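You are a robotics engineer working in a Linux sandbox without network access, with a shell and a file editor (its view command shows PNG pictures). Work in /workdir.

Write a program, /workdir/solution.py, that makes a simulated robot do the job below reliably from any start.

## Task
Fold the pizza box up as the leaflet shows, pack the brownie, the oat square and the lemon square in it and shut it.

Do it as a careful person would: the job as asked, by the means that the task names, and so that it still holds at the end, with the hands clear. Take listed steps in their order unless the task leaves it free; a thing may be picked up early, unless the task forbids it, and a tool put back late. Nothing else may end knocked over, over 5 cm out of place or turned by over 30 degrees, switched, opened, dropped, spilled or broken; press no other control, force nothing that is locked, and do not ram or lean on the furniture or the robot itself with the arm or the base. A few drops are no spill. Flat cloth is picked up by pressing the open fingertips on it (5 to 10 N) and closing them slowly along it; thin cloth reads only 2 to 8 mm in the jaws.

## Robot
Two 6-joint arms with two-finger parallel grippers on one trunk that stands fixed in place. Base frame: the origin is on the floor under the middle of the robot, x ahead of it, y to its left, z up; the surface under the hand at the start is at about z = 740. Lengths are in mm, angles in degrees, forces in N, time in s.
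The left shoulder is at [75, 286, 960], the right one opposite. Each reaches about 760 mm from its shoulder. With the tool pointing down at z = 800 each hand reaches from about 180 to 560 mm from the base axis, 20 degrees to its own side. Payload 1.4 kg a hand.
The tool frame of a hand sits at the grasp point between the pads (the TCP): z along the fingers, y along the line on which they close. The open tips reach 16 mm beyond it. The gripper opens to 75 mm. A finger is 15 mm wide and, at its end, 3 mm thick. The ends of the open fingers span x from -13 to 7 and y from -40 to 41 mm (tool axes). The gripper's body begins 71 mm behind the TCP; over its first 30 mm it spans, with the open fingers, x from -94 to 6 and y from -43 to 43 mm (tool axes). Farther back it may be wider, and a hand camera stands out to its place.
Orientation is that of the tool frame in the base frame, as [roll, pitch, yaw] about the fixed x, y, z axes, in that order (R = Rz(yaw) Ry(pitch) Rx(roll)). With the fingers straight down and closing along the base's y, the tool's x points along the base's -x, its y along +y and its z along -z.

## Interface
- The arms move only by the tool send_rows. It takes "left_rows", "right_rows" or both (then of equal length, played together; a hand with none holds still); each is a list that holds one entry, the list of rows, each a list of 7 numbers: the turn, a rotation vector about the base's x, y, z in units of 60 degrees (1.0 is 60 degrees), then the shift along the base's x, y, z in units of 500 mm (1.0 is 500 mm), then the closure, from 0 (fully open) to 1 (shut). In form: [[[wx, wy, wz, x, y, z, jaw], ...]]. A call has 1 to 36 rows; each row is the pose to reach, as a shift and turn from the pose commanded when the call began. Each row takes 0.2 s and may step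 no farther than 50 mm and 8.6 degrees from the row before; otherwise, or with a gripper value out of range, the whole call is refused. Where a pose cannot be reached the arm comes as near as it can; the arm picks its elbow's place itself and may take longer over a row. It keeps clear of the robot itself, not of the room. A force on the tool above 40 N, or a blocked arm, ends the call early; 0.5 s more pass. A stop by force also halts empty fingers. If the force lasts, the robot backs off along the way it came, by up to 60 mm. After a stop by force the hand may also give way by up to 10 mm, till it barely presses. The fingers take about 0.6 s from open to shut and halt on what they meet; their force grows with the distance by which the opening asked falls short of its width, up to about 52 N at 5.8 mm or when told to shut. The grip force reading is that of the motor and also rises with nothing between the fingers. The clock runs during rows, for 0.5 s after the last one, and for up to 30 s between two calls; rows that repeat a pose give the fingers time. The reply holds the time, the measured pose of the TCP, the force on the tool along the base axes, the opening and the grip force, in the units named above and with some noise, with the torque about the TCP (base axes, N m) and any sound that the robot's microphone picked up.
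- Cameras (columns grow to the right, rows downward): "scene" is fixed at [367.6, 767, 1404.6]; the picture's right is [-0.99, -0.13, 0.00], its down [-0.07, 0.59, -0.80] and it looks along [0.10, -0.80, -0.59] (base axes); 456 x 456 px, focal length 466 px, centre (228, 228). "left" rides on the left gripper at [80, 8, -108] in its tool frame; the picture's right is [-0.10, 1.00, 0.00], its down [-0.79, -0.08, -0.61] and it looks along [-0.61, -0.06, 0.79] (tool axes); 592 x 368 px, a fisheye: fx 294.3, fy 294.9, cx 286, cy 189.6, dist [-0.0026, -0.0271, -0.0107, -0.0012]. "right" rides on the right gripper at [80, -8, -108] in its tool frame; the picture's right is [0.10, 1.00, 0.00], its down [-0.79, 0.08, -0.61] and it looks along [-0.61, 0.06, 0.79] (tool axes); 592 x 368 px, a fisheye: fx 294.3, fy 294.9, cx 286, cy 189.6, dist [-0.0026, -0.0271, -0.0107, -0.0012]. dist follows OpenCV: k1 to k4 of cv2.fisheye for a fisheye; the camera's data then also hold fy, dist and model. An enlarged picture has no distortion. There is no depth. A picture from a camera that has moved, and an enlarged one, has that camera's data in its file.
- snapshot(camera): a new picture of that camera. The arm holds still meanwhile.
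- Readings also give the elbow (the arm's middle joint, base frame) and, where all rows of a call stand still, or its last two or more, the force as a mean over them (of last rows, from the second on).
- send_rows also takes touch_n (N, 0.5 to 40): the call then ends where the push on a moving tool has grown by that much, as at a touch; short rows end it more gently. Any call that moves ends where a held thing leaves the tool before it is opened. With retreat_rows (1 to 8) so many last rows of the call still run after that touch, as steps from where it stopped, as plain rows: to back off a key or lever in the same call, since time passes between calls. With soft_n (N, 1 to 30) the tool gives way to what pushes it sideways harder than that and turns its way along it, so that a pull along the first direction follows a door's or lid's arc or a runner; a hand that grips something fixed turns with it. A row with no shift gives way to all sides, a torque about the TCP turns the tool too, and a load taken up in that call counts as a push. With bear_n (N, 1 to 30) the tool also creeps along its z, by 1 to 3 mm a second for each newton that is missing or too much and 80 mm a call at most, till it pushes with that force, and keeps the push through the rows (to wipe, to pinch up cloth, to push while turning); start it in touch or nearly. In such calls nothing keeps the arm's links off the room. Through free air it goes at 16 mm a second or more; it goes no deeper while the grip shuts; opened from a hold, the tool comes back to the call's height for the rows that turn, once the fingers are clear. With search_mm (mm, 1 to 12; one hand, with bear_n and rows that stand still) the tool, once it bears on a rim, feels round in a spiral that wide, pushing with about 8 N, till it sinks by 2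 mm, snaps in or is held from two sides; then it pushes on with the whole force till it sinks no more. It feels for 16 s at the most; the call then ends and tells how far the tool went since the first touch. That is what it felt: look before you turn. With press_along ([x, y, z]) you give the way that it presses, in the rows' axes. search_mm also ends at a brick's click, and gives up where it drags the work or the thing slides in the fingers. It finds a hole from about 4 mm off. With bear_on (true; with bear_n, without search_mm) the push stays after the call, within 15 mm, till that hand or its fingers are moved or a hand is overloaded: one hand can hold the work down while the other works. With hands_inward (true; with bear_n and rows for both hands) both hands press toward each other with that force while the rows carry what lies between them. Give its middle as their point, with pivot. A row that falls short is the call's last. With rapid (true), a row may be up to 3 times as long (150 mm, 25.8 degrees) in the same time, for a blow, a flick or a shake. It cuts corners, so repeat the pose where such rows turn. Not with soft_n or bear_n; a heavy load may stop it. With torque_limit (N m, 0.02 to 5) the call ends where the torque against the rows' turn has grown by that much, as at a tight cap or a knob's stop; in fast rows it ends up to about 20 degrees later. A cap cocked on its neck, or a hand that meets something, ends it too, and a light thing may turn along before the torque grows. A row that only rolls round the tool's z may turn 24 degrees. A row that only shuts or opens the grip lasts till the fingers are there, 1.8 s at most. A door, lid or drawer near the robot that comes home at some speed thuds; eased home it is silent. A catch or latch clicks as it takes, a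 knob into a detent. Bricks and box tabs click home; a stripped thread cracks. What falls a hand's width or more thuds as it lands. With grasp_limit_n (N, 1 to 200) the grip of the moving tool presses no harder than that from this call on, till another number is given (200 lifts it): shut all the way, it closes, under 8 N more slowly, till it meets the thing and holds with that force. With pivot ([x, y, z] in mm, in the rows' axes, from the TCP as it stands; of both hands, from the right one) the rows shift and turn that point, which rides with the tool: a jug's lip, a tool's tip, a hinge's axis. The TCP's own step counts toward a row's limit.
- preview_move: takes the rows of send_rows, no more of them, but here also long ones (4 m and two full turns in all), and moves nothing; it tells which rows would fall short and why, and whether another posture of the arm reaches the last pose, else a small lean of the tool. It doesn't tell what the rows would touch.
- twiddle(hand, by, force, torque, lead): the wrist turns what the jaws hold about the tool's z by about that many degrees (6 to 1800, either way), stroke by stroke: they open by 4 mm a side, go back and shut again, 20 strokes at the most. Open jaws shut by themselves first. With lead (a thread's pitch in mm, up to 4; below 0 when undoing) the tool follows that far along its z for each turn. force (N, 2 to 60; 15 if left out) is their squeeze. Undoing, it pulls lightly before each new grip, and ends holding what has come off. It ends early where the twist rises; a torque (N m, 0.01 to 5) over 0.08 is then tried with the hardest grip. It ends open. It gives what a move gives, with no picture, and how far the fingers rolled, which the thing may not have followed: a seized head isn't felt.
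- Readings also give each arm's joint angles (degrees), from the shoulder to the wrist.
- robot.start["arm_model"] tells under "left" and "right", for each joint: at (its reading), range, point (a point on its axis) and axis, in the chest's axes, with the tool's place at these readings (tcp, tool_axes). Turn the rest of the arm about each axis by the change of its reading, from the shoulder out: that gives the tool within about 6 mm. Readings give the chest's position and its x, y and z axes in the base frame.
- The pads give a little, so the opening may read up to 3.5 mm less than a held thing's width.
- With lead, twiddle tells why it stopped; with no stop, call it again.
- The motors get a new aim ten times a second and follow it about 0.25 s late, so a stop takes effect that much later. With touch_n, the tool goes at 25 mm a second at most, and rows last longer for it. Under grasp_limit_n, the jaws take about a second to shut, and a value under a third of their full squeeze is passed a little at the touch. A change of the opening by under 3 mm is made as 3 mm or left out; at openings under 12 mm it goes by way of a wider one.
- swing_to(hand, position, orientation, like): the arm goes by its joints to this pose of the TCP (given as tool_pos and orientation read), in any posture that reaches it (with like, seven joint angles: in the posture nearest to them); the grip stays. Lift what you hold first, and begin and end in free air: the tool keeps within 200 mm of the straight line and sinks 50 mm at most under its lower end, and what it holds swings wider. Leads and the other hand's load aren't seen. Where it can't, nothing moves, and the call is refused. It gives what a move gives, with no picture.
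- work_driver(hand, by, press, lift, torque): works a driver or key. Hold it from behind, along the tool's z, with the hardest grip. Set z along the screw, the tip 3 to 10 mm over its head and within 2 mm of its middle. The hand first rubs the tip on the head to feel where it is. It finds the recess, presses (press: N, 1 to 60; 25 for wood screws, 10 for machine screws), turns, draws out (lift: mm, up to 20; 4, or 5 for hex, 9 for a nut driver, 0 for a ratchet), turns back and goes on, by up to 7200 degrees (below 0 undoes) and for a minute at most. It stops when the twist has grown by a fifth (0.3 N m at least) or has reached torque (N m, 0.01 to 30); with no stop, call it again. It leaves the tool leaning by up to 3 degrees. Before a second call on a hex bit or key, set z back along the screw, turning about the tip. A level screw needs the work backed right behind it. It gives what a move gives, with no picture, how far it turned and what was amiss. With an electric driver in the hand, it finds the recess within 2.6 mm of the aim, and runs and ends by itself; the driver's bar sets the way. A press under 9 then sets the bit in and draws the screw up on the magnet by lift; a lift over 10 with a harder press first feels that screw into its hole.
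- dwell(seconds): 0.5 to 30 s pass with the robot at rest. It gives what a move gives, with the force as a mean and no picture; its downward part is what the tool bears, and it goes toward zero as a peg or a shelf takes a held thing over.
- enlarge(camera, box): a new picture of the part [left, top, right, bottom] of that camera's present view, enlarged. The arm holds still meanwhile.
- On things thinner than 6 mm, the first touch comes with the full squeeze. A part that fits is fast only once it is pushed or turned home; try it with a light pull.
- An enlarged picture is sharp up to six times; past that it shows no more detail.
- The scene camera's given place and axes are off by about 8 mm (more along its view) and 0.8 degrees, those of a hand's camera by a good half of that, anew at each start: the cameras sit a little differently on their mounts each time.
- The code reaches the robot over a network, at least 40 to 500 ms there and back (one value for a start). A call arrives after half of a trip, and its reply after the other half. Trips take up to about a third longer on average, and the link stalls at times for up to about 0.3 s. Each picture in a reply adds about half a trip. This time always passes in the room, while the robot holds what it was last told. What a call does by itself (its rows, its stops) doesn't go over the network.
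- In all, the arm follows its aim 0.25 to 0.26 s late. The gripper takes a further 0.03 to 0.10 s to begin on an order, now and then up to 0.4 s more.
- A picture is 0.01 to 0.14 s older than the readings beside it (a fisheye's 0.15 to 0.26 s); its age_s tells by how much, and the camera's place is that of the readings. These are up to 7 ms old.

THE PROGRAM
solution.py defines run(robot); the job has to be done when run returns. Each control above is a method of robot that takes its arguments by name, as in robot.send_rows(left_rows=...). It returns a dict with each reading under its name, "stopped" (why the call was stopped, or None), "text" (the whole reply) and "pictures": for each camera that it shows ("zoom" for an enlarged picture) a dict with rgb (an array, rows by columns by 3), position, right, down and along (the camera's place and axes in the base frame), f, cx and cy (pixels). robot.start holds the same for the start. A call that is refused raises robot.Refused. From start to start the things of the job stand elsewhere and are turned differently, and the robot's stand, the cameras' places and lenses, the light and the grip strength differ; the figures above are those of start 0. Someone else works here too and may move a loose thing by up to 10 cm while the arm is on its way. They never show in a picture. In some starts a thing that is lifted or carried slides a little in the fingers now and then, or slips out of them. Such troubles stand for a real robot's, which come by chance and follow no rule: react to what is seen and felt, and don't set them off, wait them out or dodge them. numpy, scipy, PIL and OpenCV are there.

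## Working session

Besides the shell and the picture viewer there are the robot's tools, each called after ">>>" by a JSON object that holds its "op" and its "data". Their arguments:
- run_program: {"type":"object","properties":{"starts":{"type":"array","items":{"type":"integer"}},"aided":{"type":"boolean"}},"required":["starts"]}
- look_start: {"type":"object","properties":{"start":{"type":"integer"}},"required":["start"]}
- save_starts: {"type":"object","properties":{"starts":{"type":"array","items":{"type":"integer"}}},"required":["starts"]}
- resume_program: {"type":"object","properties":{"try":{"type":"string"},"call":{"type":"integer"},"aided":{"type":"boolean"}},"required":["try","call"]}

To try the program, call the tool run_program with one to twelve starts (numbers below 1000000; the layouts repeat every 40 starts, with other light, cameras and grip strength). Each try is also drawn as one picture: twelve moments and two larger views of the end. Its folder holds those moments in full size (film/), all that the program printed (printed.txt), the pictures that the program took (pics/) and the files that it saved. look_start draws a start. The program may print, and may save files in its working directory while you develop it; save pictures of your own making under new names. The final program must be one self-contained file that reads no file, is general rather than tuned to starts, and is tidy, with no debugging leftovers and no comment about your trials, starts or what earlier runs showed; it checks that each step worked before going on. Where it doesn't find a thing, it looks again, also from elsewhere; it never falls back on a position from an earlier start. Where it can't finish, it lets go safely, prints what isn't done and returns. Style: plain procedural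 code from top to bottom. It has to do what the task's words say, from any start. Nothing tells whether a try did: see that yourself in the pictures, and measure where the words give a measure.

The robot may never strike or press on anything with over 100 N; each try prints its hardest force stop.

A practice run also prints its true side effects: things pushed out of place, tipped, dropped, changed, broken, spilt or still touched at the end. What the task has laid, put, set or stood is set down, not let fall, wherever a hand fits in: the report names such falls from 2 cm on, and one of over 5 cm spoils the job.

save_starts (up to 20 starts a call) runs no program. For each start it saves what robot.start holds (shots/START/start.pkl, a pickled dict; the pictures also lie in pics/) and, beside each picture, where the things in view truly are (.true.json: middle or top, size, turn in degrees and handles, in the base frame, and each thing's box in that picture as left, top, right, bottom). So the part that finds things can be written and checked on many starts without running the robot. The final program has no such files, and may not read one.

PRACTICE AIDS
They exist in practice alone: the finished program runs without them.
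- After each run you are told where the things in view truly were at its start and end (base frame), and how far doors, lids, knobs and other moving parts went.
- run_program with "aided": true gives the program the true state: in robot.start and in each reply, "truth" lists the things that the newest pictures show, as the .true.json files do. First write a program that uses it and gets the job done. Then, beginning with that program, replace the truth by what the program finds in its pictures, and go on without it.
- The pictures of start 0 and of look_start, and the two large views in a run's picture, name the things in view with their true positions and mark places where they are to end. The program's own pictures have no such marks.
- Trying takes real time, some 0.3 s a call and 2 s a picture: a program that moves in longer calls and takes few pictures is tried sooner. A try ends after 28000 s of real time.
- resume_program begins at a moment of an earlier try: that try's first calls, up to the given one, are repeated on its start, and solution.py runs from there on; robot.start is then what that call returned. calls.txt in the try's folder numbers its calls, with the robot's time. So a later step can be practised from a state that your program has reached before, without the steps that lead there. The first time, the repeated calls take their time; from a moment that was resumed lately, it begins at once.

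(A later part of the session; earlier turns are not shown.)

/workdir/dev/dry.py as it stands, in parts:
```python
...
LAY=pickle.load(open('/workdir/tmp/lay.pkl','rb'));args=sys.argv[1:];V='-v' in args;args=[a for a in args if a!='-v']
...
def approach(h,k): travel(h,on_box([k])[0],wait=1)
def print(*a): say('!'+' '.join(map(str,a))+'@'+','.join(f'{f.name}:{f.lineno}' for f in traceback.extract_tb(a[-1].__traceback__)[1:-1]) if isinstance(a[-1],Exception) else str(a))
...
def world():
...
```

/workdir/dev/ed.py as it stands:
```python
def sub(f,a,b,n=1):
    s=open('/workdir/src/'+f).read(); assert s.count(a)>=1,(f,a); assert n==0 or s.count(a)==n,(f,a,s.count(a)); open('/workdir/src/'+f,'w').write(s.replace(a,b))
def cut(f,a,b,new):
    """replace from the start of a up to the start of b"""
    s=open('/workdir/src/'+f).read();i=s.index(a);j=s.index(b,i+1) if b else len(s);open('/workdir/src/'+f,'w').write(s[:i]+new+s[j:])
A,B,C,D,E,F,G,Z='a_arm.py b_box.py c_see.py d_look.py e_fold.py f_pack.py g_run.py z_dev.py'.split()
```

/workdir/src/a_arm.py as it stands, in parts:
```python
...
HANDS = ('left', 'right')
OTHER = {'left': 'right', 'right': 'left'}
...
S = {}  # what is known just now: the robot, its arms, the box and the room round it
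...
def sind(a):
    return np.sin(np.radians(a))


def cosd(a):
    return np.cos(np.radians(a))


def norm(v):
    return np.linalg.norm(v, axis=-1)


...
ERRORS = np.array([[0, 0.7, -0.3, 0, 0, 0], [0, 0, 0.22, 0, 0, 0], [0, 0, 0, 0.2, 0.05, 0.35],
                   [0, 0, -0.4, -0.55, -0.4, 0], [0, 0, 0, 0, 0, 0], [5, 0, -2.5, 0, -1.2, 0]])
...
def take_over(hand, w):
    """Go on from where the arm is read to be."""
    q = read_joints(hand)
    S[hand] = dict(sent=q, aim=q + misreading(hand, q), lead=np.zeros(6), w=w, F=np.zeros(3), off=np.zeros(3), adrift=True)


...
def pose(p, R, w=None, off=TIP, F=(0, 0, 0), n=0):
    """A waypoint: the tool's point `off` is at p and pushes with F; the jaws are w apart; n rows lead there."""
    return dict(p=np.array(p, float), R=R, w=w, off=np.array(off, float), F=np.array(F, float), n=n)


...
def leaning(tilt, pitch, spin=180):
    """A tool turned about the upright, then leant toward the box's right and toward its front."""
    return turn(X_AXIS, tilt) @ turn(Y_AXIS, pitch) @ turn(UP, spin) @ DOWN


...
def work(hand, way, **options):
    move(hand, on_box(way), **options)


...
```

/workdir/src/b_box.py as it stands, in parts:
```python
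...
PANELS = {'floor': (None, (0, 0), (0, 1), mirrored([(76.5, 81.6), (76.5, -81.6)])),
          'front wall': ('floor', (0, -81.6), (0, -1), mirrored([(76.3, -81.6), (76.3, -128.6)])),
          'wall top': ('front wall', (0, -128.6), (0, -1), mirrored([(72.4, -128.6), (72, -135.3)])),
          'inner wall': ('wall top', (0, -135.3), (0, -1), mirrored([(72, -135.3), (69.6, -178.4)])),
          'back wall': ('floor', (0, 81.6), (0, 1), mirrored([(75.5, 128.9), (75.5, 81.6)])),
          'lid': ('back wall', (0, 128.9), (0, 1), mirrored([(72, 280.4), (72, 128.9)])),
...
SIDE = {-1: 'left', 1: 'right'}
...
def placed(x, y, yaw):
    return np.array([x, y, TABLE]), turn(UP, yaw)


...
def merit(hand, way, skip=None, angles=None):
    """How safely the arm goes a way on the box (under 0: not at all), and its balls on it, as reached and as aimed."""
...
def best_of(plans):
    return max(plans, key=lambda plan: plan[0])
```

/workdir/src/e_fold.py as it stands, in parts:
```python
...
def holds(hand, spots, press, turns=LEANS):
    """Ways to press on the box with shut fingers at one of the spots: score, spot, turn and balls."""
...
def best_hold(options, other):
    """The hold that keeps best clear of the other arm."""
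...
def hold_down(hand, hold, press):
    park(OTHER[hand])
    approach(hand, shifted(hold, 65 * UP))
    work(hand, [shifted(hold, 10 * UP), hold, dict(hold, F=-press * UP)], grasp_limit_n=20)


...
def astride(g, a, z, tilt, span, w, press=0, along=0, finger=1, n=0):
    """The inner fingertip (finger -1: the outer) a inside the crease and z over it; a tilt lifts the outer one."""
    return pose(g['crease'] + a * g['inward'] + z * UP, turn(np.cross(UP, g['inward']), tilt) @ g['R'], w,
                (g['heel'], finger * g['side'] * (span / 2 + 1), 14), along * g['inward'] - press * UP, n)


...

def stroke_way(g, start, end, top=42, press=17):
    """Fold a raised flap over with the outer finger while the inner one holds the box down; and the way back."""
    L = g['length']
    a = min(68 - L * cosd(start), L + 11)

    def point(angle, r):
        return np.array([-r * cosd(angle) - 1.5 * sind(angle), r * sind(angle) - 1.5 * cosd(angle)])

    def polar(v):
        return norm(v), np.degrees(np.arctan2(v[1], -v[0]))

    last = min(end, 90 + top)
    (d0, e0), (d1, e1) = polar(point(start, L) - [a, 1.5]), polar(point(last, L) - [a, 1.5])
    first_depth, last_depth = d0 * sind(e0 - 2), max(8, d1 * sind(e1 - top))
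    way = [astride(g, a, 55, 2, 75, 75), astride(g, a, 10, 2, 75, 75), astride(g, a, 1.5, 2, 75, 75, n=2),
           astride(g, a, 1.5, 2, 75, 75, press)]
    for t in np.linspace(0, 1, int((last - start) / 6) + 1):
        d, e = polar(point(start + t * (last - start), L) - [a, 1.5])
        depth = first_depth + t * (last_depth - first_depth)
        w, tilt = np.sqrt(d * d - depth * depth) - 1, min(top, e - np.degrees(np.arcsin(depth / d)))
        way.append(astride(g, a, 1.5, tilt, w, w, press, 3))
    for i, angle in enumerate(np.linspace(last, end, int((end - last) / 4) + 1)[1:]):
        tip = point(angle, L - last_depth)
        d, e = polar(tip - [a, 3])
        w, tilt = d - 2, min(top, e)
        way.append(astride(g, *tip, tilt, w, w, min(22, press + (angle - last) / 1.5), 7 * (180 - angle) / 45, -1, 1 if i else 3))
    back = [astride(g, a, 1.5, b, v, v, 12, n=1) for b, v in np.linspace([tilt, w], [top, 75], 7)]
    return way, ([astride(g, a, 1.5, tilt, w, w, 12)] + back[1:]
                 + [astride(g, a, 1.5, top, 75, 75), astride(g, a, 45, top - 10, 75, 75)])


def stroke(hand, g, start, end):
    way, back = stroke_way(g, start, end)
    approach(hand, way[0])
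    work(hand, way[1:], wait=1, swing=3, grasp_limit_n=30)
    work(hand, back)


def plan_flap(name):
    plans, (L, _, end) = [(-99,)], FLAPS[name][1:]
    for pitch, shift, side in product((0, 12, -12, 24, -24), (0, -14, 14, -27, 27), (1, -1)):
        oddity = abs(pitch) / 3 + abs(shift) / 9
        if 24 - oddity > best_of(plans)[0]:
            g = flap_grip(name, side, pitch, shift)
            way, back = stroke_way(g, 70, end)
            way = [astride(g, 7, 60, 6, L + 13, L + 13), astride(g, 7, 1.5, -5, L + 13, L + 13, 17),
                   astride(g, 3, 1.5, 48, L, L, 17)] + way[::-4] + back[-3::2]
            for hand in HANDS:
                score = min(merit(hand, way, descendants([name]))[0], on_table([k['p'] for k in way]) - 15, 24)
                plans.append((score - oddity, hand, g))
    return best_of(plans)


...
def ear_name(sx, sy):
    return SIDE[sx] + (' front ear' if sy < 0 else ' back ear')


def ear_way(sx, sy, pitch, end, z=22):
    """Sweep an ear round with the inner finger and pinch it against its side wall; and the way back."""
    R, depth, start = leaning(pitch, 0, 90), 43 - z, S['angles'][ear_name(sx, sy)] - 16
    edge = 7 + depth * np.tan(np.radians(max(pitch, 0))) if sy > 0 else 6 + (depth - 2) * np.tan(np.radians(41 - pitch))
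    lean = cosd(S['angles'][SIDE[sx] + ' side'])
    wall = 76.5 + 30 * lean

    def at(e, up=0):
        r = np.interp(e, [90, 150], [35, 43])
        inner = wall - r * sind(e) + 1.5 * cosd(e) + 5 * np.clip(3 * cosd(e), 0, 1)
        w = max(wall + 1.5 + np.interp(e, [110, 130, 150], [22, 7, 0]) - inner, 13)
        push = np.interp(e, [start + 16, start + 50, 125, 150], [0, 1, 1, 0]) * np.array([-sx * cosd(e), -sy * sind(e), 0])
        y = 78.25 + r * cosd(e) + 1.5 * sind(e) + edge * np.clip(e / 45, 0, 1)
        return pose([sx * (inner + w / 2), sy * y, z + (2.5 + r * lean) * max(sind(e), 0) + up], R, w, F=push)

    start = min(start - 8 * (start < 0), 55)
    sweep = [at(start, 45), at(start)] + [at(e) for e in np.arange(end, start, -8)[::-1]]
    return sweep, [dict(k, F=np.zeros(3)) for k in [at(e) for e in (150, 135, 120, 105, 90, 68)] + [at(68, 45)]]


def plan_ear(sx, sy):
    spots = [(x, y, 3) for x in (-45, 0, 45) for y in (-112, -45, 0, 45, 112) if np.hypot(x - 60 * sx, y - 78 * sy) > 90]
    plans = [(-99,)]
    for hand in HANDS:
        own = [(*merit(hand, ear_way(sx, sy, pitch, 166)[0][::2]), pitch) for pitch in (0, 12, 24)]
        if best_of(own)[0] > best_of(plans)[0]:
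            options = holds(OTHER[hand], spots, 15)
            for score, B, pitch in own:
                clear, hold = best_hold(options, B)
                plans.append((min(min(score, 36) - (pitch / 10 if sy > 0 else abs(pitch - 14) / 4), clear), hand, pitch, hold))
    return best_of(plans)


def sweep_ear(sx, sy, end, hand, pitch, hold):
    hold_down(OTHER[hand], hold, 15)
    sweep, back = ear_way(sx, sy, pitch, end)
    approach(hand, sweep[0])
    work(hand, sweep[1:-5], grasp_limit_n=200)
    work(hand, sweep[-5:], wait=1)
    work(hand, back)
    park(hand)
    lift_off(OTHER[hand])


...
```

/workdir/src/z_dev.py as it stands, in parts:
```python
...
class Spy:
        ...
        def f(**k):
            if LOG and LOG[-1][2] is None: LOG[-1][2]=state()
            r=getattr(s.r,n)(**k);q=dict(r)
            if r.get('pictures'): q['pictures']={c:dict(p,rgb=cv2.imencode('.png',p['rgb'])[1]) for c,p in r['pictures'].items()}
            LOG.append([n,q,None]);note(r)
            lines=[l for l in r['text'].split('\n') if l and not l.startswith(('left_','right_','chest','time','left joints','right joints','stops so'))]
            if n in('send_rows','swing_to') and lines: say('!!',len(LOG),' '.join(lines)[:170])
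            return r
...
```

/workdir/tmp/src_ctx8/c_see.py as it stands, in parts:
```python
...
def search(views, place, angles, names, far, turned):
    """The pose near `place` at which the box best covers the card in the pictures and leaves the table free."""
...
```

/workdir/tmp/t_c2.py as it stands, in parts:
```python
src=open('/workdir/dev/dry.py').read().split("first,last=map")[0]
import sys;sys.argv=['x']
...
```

```bash
cd /workdir && cp -r src tmp/src_ctx9 && cat > tmp/e1.py <<'E'
exec(open('dev/ed.py').read())
cut(E,'def stroke_way','def plan_flap','''def stroke_way(g, start, end, top=42, press=17):
    """Fold a raised flap over with the outer finger while the inner one holds the box down.

    The ways: lifting the flap's edge on the pad, folding it on once the edge can slide there, and going back.
    """
    L = g['length']
    a = min(68 - L * cosd(start), L + 11)

    def point(angle, r):
        return np.array([-r * cosd(angle) - 1.5 * sind(angle), r * sind(angle) - 1.5 * cosd(angle)])

    def polar(v):
        return norm(v), np.degrees(np.arctan2(v[1], -v[0]))

    last = min(end, 90 + top)
    (d0, e0), (d1, e1) = polar(point(start, L) - [a, 1.5]), polar(point(last, L) - [a, 1.5])
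    first_depth, last_depth = d0 * sind(e0 - 2), max(8, d1 * sind(e1 - top))
    lift, fold = [astride(g, a, 55, 2, 75, 75), astride(g, a, 10, 2, 75, 75), astride(g, a, 1.5, 2, 75, 75, n=2),
                  astride(g, a, 1.5, 2, 75, 75, press)], []
    for t in np.linspace(0, 1, int((last - start) / 6) + 1):
        angle, depth = start + t * (last - start), first_depth + t * (last_depth - first_depth)
        d, e = polar(point(angle, L) - [a, 1.5])
        w, tilt = np.sqrt(d * d - depth * depth) - 1, min(top, e - np.degrees(np.arcsin(depth / d)))
        (lift if angle - tilt < 64 else fold).append(astride(g, a, 1.5, tilt, w, w, press, 3))
    for i, angle in enumerate(np.linspace(last, end, int((end - last) / 4) + 1)[1:]):
        tip = point(angle, L - last_depth)
        d, e = polar(tip - [a, 3])
        w, tilt = d - 2, min(top, e)
        fold.append(astride(g, *tip, tilt, w, w, min(22, press + (angle - last) / 1.5), 7 * (180 - angle) / 45, -1, 1 if i else 3))
    back = [astride(g, a, 1.5, b, v, v, 12, n=1) for b, v in np.linspace([tilt, w], [top, 75], 7)]
    return lift, fold, ([astride(g, a, 1.5, tilt, w, w, 12)] + back[1:]
                        + [astride(g, a, 1.5, top, 75, 75), astride(g, a, 45, top - 10, 75, 75)])


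def stroke(hand, g, start, end):
    lift, fold, back = stroke_way(g, start, end)
    approach(hand, lift[0])
    work(hand, lift[1:], swing=5, grasp_limit_n=11)
    work(hand, fold, wait=1, swing=3, grasp_limit_n=30)
    work(hand, back)


''')
sub(E,"""            way, back = stroke_way(g, 70, end)
""","""            lift, fold, back = stroke_way(g, 70, end)
""")
sub(E,"+ way[::-4] + back[-3::2]","+ (lift + fold)[::-4] + back[-3::2]")
cut(E,'def ear_way','def sweep_ear','''def ear_way(sx, sy, pitch, end, z=22):
    """Sweep an ear round with the inner finger and pinch it against its side wall; and the way back."""
    depth, start = 43 - z, S['angles'][ear_name(sx, sy)] - 16
    edge = 7 + depth * np.tan(np.radians(max(pitch, 0))) if sy > 0 else 6 + (depth - 2) * np.tan(np.radians(41 - pitch))
    lean = cosd(S['angles'][SIDE[sx] + ' side'])
    wall = 76.5 + 30 * lean

    def at(e, up=0):
        r = np.interp(e, [20, 70, 110, 150], [43, 37, 37, 43])
        inner = wall - r * sind(e) + 1.5 * cosd(e) + 5 * np.clip(3 * cosd(e), 0, 1)
        w = max(wall + 1.5 + np.interp(e, [98, 124], [18, 0]) - inner, 13)
        push = np.interp(e, [start + 16, start + 50, 110, 135], [0, 2, 2.5, 0]) * np.array([-sx * cosd(e), -sy * sind(e), 0])
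        y = 78.25 + r * cosd(e) + 1.5 * sind(e) + edge
        return pose([sx * (inner + w / 2), sy * y, z + (2.5 + r * lean) * max(sind(e), 0) + up],
                    leaning(pitch, sx * np.interp(e, [25, 75], [12, 0]), 90), w, F=push)

    start = min(start - 8 * (start < 0), 55)
    sweep = [at(start, 45), at(start)] + [at(e) for e in np.arange(end, start, -8)[::-1]]
    return sweep, [dict(k, F=np.zeros(3)) for k in [at(e) for e in (150, 135, 120, 105, 90, 68)] + [at(68, 45)]]


def plan_ear(sx, sy):
    spots, plans = [(-sx * x, -sy * y, 3) for x, y in ((0, 15), (25, 0), (15, 30), (30, 30), (0, 40))], [(-99,)]
    for hand in HANDS:
        own = [(*merit(hand, ear_way(sx, sy, pitch, 166)[0][::2]), pitch) for pitch in (0, 12, 24)]
        if best_of(own)[0] > best_of(plans)[0]:
            options = holds(OTHER[hand], spots, 22)
            for score, B, pitch in own:
                clear, hold = best_hold(options, B)
                plans.append((min(min(score, 36) - (pitch / 10 if sy > 0 else (24 - pitch) / 4), clear), hand, pitch, hold))
    return best_of(plans)


''')
sub(E,"hold_down(OTHER[hand], hold, 15)","hold_down(OTHER[hand], hold, 22)")
E
python3 tmp/e1.py; cat dev/dry.py; time python3 dev/dry.py 2-2 0 3 6 9 13 24 27 34 36 39
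```

```text
#!/usr/bin/env python3
# dry run of the whole job on layouts with an ideal robot: dry.py [-v] [first-last steps] layouts...
import os,sys,glob,pickle,time,traceback
os.environ['OMP_NUM_THREADS']=os.environ['OPENBLAS_NUM_THREADS']='1'
exec(''.join(open(f).read() for f in sorted(glob.glob('/workdir/src/[a-y]_*.py'))))
LAY=pickle.load(open('/workdir/tmp/lay.pkl','rb'));args=sys.argv[1:];V='-v' in args;args=[a for a in args if a!='-v']
fm=lambda v:','.join(f'{x:.0f}' for x in v)
def wrap(name):
    def deco(f):
        old=globals()[name];globals()[name]=lambda *a,**k:f(old,*a,**k)
    return deco
OUT=[];T=[0];TAG=['']
def say(x): OUT.append(x)
def send(jobs,**k):
    for h,rows in jobs.items(): S[h].update(sent=rows[-1,:6],w=rows[-1,6]);T[0]+=(1+.2*len(rows))/len(jobs)
def true_joints(h): return S[h]['aim']
def fingertips(h): p,R=forward(h,S[h]['aim']);return p+R@TIP
def pushing(h): return np.zeros(3)
def opening(h): return dict(tip_tray=2.5,roll_over=9,sweep_lid=9,holding_cake=41,drag=2.5,ratchet=38).get(sys._getframe(1).f_code.co_name,S[h]['w'])
@wrap('follow')
def _(old,jobs,*a,**k):
    for h,(Q,W,push) in jobs.items():
        B=balls(h,Q,np.array(W,float));a_=apart(B,arm_now(OTHER[h])).min();r=min(room(B).min(),off_body(h,aimed_balls(h,Q,np.array(W,float),push)).min())
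        who=[f.name for f in traceback.extract_stack()[2:] if f.name not in('_','<lambda>','attempt','move','work','move_hands')][-2:]
        if a_<12 or r<0: say(f"?{'.'.join(who)}:{h[0]} room{r:.0f} apart{a_:.0f}")
    old(jobs,*a,**k)
def snapshot(h): T[0]+=1
def locate(v,choices): return S['place'],S['angles'],1
def approach(h,k): travel(h,on_box([k])[0],wait=1)
def print(*a): say('!'+' '.join(map(str,a))+'@'+','.join(f'{f.name}:{f.lineno}' for f in traceback.extract_tb(a[-1].__traceback__)[1:-1]) if isinstance(a[-1],Exception) else str(a))
def recover(): pass
def swing_true(h): pass
@wrap('ratchet')
def _(old,h,g,*a): old(h,g,*a);S['angles'][TAG[0]]=37
@wrap('stroke')
def _(old,h,g,a,b): old(h,g,a,b);S['angles'][TAG[0]]=.6*(b-16.5)
@wrap('sweep_ear')
def _(old,sx,sy,*a): old(sx,sy,*a);S['angles'][ear_name(sx,sy)]=87
@wrap('tip_tray')
def _(old,*a): old(*a);S['angles']['front wall']=15
@wrap('roll_over')
def _(old,*a): old(*a);S['angles'].update(LATCHED);S['clicks']+=2;S["clicks"]+=2
@wrap('drag')
def _(old,t): old(t);say('drag>'+fm(spot_of(S['place'])))
@wrap('arrange')
def _(old,ideal,planner,*a):
    if a and isinstance(a[0],str): TAG[0]=a[0]
    sc=[]
    def pl(*a):
        p=planner(*a);sc.append(p[0]);return p
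    try: p=old(ideal,pl,*a)
    except Unfinished: say(f'{planner.__name__} best {max(sc):.0f} of {len(sc)}');raise
    sc.append(max(sc) if len(sc)>=60 else sc[-1])
    if V or len(sc)>5 or sc[-1]<10: say(f"{planner.__name__[5:]}{'' if not a or hasattr(a[0],'shape') else a}:{p[0][0] if isinstance(p[0],str) else 'b'}{sc[-1]:.0f}/n{len(sc)}")
    return p
@wrap('swing_lid')
def _(old,*a): old(*a);S['angles'].update({'back wall':87,'lid':71})
def cakes_in(v): return sorted([(np.array([*L[n]['centre'][:2],771.]),L[n]['yaw']) for n in('brownie','oat square','lemon square')],key=lambda c:norm(c[0]-S['place'][0]))[len(S['packed']):]
def cake_at(*a): return True
def world():
    b=L['pizza box'];S['place']=placed(*b['centre'][:2],b['yaw']);x,y=GRID[...,0],GRID[...,1]
    if 'carbon cartridge' in L: c=np.array(L['carbon cartridge']['centre'][:2])
    else:
        n,k=[(n,k) for n,k in(('mineral cartridge',85),('sediment cartridge',170)) if n in L][0];c=np.array(L[n]['centre'][:2])-[k,0]
    S['edge']=e=c[0]-164;C=np.array([L[n]['centre'][:2] for n in('brownie','oat square','lemon square')]);u=np.linalg.svd(C-C.mean(0))[2][0];d=GRID[...,:2]-C.mean(0)
    board=(abs(d@u)<138)&(abs(d@[-u[1],u[0]])<58);cart=np.min([np.hypot(x-c[0]-k,y-c[1]) for k in(0,85,170)],0)<21
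    tall=((x>e+560)&(y<c[1]-290))|((x>e+390)&(abs(y-c[1])<50))
    S['things']=[(distances(board|cart|tall),772),(distances(cart|tall),845),(distances(tall),940),(distances(tall&(x>e+520)),1000)]
first,last=map(int,args.pop(0).split('-')) if '-' in args[0] else (1,9)
for s in map(int,args):
    L=LAY[s];st=pickle.load(open(f'/workdir/shots/{s}/start.pkl','rb'));OUT.clear();T[0]=0;t0=time.process_time()
    class Rb: Refused=KeyError
    S.clear();S.update(robot=Rb,reply=st,errors={h:ERRORS for h in HANDS},margin=6,clicks=0,angles={n:0 for n in PANELS})
    for h in HANDS: take_over(h,75)
    S['cameras']={h:(v['lens'],v['mount']) for h in HANDS for v in[view_of(h,st['pictures'][h])]};world();say(f"[{s}] {fm(spot_of(S['place']))} e{S['edge']:.0f}")
    if first>1: S['angles'].update({'left side':82,'right side':82})
    if first>2: S['angles'].update({n:87 for n in PANELS if 'ear' in n})
    if first>3: S['angles'].update(LATCHED)
    if first>4: S['angles'].update({'lid flap':93,'left lid wing':55,'right lid wing':55})
    if first>5: S['angles'].update({'back wall':36,'lid':11})
    try:
        for n,(name,step) in enumerate(STEPS):
            if first<=n<=last: say(f'|{n}');step()
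    except Unfinished as e: say('UNFINISHED '+str(e))
    except Exception: say(traceback.format_exc()[-250:])
    sys.stdout.write(' '.join(OUT)+f' t{T[0]:.0f} cpu{time.process_time()-t0:.0f}\n');sys.stdout.flush()
[0] 409,74,-52 e275 |2 drag>415,74,-90 t154 cpu8
[3] 342,179,-86 e175 |2 drag>430,180,-90 ear(-1, -1):l17/n17 drag>400,180,-90 drag>400,150,-78 ear(-1, 1):l24/n6 drag>340,165,-78 ear(1, 1):r19/n47 t203 cpu19
[6] 326,218,-101 e125 |2 drag>360,210,-102 ear(-1, -1):l12/n31 drag>345,150,-90 t175 cpu12
[9] 440,198,-76 e175 |2 drag>385,150,-90 drag>370,165,-90 ear(1, 1):r12/n52 t169 cpu14
[13] 309,126,-96 e125 |2 drag>360,96,-78 ear(-1, -1):l13/n27 drag>360,126,-90 ear(1, -1):r19/n7 drag>360,96,-90 ear(-1, 1):l33/n9 t190 cpu26
[24] 378,63,-122 e125 |2 drag>360,138,-102 ear(1, -1):r15/n22 drag>360,93,-102 ear(-1, 1):l24/n30 t170 cpu50
[27] 269,170,-92 e125 |2 drag>360,210,-102 ear(-1, -1):l12/n26 drag>345,150,-78 ear(1, 1):r21/n11 t176 cpu14
[34] 347,99,-90 e225 |2 drag>415,99,-90 ear(-1, -1):l17/n8 t152 cpu9
[36] 371,230,-98 e175 |2 drag>400,180,-102 ear(-1, -1):l20/n19 drag>370,135,-78 ear(1, 1):r23/n45 t174 cpu20
[39] 373,243,-79 e175 |2 drag>385,180,-102 ear(-1, -1):l18/n26 drag>370,165,-90 ear(1, 1):r15/n21 t174 cpu15
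real	3m8.597s
user	2m50.970s
sys	0m17.300s
```

```bash
cd /workdir && cat > tmp/t_hold.py <<'E'
import re,glob,numpy as np,collections
R=collections.defaultdict(list)
for d in sorted(glob.glob('runs/05[89]_start*')):
    L=open(d+'/out.txt').read().split('\n')
    for i,l in enumerate(L):
        if '=> plan_ear' in l:
            sx,sy=map(int,l.split()[-2:]);seg=[]
            for m in L[i+1:i+40]:
                if '=>' in m: break
                if 'planned' in m: seg=[]
                if '  . ' in m: seg.append(m)
            if len(seg)<4: continue
            g=lambda m:np.array(re.search(r'\| (\d+),(-?\d+),(-?\d+)',m).groups(),float)
            h=np.array(seg[0].split()[3].split(','),float)[:2]*[-sx,-sy]
            a,b=g(seg[0]),g(seg[2]);f=lambda s:s[:2]+np.array([[np.cos(t:=np.radians(s[2])),-np.sin(t)],[np.sin(t),np.cos(t)]])@[78*sx,78*sy]
            R[(sy,*np.round(h).astype(int))].append(int(np.linalg.norm(f(a)-f(b))))
for k in sorted(R): print(k,R[k])
E
python3 tmp/t_hold.py | sed 's/np.int64//g'
cat > tmp/t_ear.py <<'E'
exec(open('/workdir/dev/dry.py').read().split("first,last=map")[0].replace("args=sys.argv[1:]","args=[]"))
s=34;L=LAY[s];st=pickle.load(open(f'/workdir/shots/{s}/start.pkl','rb'))
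class Rb: Refused=KeyError
S.update(robot=Rb,reply=st,errors={h:ERRORS for h in HANDS},margin=6,clicks=0,angles={n:0 for n in PANELS})
for h in HANDS: take_over(h,75)
world();S['things']=[];S['edge']=125;S['angles'].update({'left side':85,'right side':85})
for spot in ((360,130,-90),(400,130,-90),(360,70,-90),(430,100,-90)):
  S['place']=placed(*spot)
  for sy,sx in product(SIDE,SIDE):
    hand=SIDE[sx];o=''
    for pitch in ((24,12) if sy<0 else (0,)):
        sc,B=merit(hand,ear_way(sx,sy,pitch,166)[0][::2]);o+=f' | p{pitch} own{sc:.0f}'
        if B is None: continue
        for x,y in((0,0),(30,30),(45,0),(45,45),(0,55),(50,55)):
            o+=f' {best_hold(holds(OTHER[hand],[(-sx*x,-sy*y,3)],22),B)[0]:.0f}'
    sys.stdout.write(f'{spot} {sx},{sy}{o}\n')
E
python3 tmp/t_ear.py
```

```text
(-1, (-45), (45)) [5, 3]
(-1, (-45), (112)) [27, 1, 1]
(-1, (0), (112)) [0, 0, 0, 0, 17, 0, 23, 0, 18, 13, 12, 8, 0, 0, 5, 9, 7, 0, 14, 1, 0]
(-1, (45), (-112)) [21, 0, 8, 0, 12, 11, 6, 1, 10, 0]
(-1, (45), (112)) [1, 40, 0, 17, 13, 1, 20, 18, 0, 14, 22, 0]
(1, (0), (112)) [1]
(1, (45), (-112)) [0]
(1, (45), (0)) [0]
(1, (45), (112)) [0, 0, 0, 0, 1, 1, 1, 3, 0]
(360, 130, -90) -1,-1 | p24 own-136 25 34 19 28 38 29 | p12 own-72 19 27 14 20 30 22
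(360, 130, -90) 1,-1 | p24 own-56 24 38 29 38 38 38 | p12 own-18 19 30 16 35 38 34
(360, 130, -90) -1,1 | p0 own105 23 37 26 27 28 16
(360, 130, -90) 1,1 | p0 own-85
(400, 130, -90) -1,-1 | p24 own-56 25 27 12 19 38 15 | p12 own-28 14 16 7 12 29 -3
(400, 130, -90) 1,-1 | p24 own-56 24 38 28 32 38 32 | p12 own-19 19 26 12 22 31 19
(400, 130, -90) -1,1 | p0 own40 23 37 26 35 38 23
(400, 130, -90) 1,1 | p0 own-148
(360, 70, -90) -1,-1 | p24 own-86 25 38 29 38 38 28 | p12 own-26 19 32 16 25 32 27
(360, 70, -90) 1,-1 | p24 own-56 24 38 29 38 38 38 | p12 own-21 19 30 14 35 38 34
(360, 70, -90) -1,1 | p0 own105 23 37 26 27 28 15
(360, 70, -90) 1,1 | p0 own6 23 37 26 27 29 21
(430, 100, -90) -1,-1 | p24 own-56 25 26 15 19 28 15 | p12 own-19 14 20 11 12 27 -0
(430, 100, -90) 1,-1 | p24 own-56 24 38 19 27 38 27 | p12 own-12 19 24 6 22 28 19
(430, 100, -90) -1,1 | p0 own-42
(430, 100, -90) 1,1 | p0 own-162
```

```bash
cd /workdir && sed -i 's/((24,12) if sy<0 else (0,))/((0,) if sy<0 else ())/; s/for x,y in((0,0),(30,30),(45,0),(45,45),(0,55),(50,55))/for x,y in((0,0),(30,30),(45,0),(45,45),(0,55),(50,55),(45,-45),(0,68),(30,68),(0,112))/; s/for sy,sx in product(SIDE,SIDE)/for sy,sx in product([-1],SIDE)/' tmp/t_ear.py && python3 tmp/t_ear.py
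```

```text
(360, 130, -90) -1,-1 | p0 own-42 14 14 -9 14 27 13 -15 28 26 32
(360, 130, -90) 1,-1 | p0 own25 13 20 4 23 31 23 -14 35 35 38
(400, 130, -90) -1,-1 | p0 own17 3 13 -12 4 22 -16 -10 24 21 16
(400, 130, -90) 1,-1 | p0 own25 13 13 -1 13 22 13 -12 26 34 37
(360, 70, -90) -1,-1 | p0 own18 14 25 3 14 27 13 -17 31 35 38
(360, 70, -90) 1,-1 | p0 own23 14 21 2 23 34 23 -18 38 34 38
(430, 100, -90) -1,-1 | p0 own39 5 13 -11 4 22 -14 -12 12 21 10
(430, 100, -90) 1,-1 | p0 own45 13 13 -3 13 26 15 -11 29 23 38
```

```bash
cd /workdir && cat > tmp/e2.py <<'E'
exec(open('dev/ed.py').read())
sub(E,"""    spots, plans = [(-sx * x, -sy * y, 3) for x, y in ((0, 15), (25, 0), (15, 30), (30, 30), (0, 40))], [(-99,)]
""","""    spots = [(-sx * x, -sy * y, 3) for x, y in product((0, 30), (45, 66) if sy < 0 else (45, 108))]
    plans = [(-99,)]
""")
sub(E,"(pitch / 10 if sy > 0 else (24 - pitch) / 4)","(pitch / 10 if sy > 0 else (24 - pitch) / 6)")
E
python3 tmp/e2.py; cat > tmp/t_ear2.py <<'E'
exec(open('/workdir/tmp/t_ear.py').read().split("for spot in")[0])
yaw=int(sys.argv[1])
for x in (345,370,400,430):
  o=''
  for y in (60,100,140,180):
    S['place']=placed(x,y,yaw);S['angles'].update({n:0 for n in PANELS if 'ear' in n});o+=' |'
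    for sy,sx in product(SIDE,SIDE):
        p=plan_ear(sx,sy);S['angles'][ear_name(sx,sy)]=87
        o+=f' {p[0]:3.0f}{p[1][0] if len(p)>1 else "-"}'
  sys.stdout.write(f'{yaw} {x}{o}\n')
E
(python3 tmp/t_ear2.py -90 > tmp/o1; python3 tmp/t_ear2.py -102 >> tmp/o1) & python3 tmp/t_ear2.py -78 > tmp/o2; wait; cat tmp/o1 tmp/o2
```

```text
-90 345 |  14l  19r  27l  28r | -29l  20r  27l  21r | -83l  22r  27l  21r | -99-  25r  27l  21r
-90 370 |  14l  18r  28l  21r |   6l  20r  27l  21r | -37l  22r  27l  21r | -53l  24r  27l   7l
-90 400 |  13l  17r  35l  29r |  13l  19r  36l  22r |  13l  21r  36l   8r |   8l  20r  36l   6l
-90 430 |  25l  29r  35l  33r |  21l  29r  35l  15r |  21l  24r  35l -99- |  18l -11r  35l   7l
-102 345 |  12l  -2r  26l  28r | -27l  -2r  27l  28r | -42l  -2r  26l  21r | -25l  -2r  26l  23r
-102 370 |  13l  21r  26l  28r |  14l  23r  27l  23r |   9l  25r  26l  25r |  14l  25r  26l  21r
-102 400 |  32l  20r  35l  34r |  30l  21r  35l  29r |  31l  21r  35l  23r |  27l  21r  35l  16l
-102 430 |  32l  21r  34l  34r |  31l  21r  34l  34r |  29l  21r  34l  -4l |  22l -16r  34l  17l
-78 345 |  -2l  16r  28l  26r |  -5l  18r  28l  21r | -34l  19r  28l  21r | -99-  21r  27l   2l
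-78 370 |  16l  16r  28l  22r |  15l  18r  28l  21r | -10l  19r  28l  15r | -67l  21r  29l  10l
-78 400 |  15l  32r  36l  23r |  14l  32r  36l  20r |  13l  32r  36l -99- | -14l   4r  36l   6l
-78 430 |  17l  33r  36l   7r |  14l  34r  36l -99- |  15l  34r  36l -99- |  12l  34r  36l -99-
```

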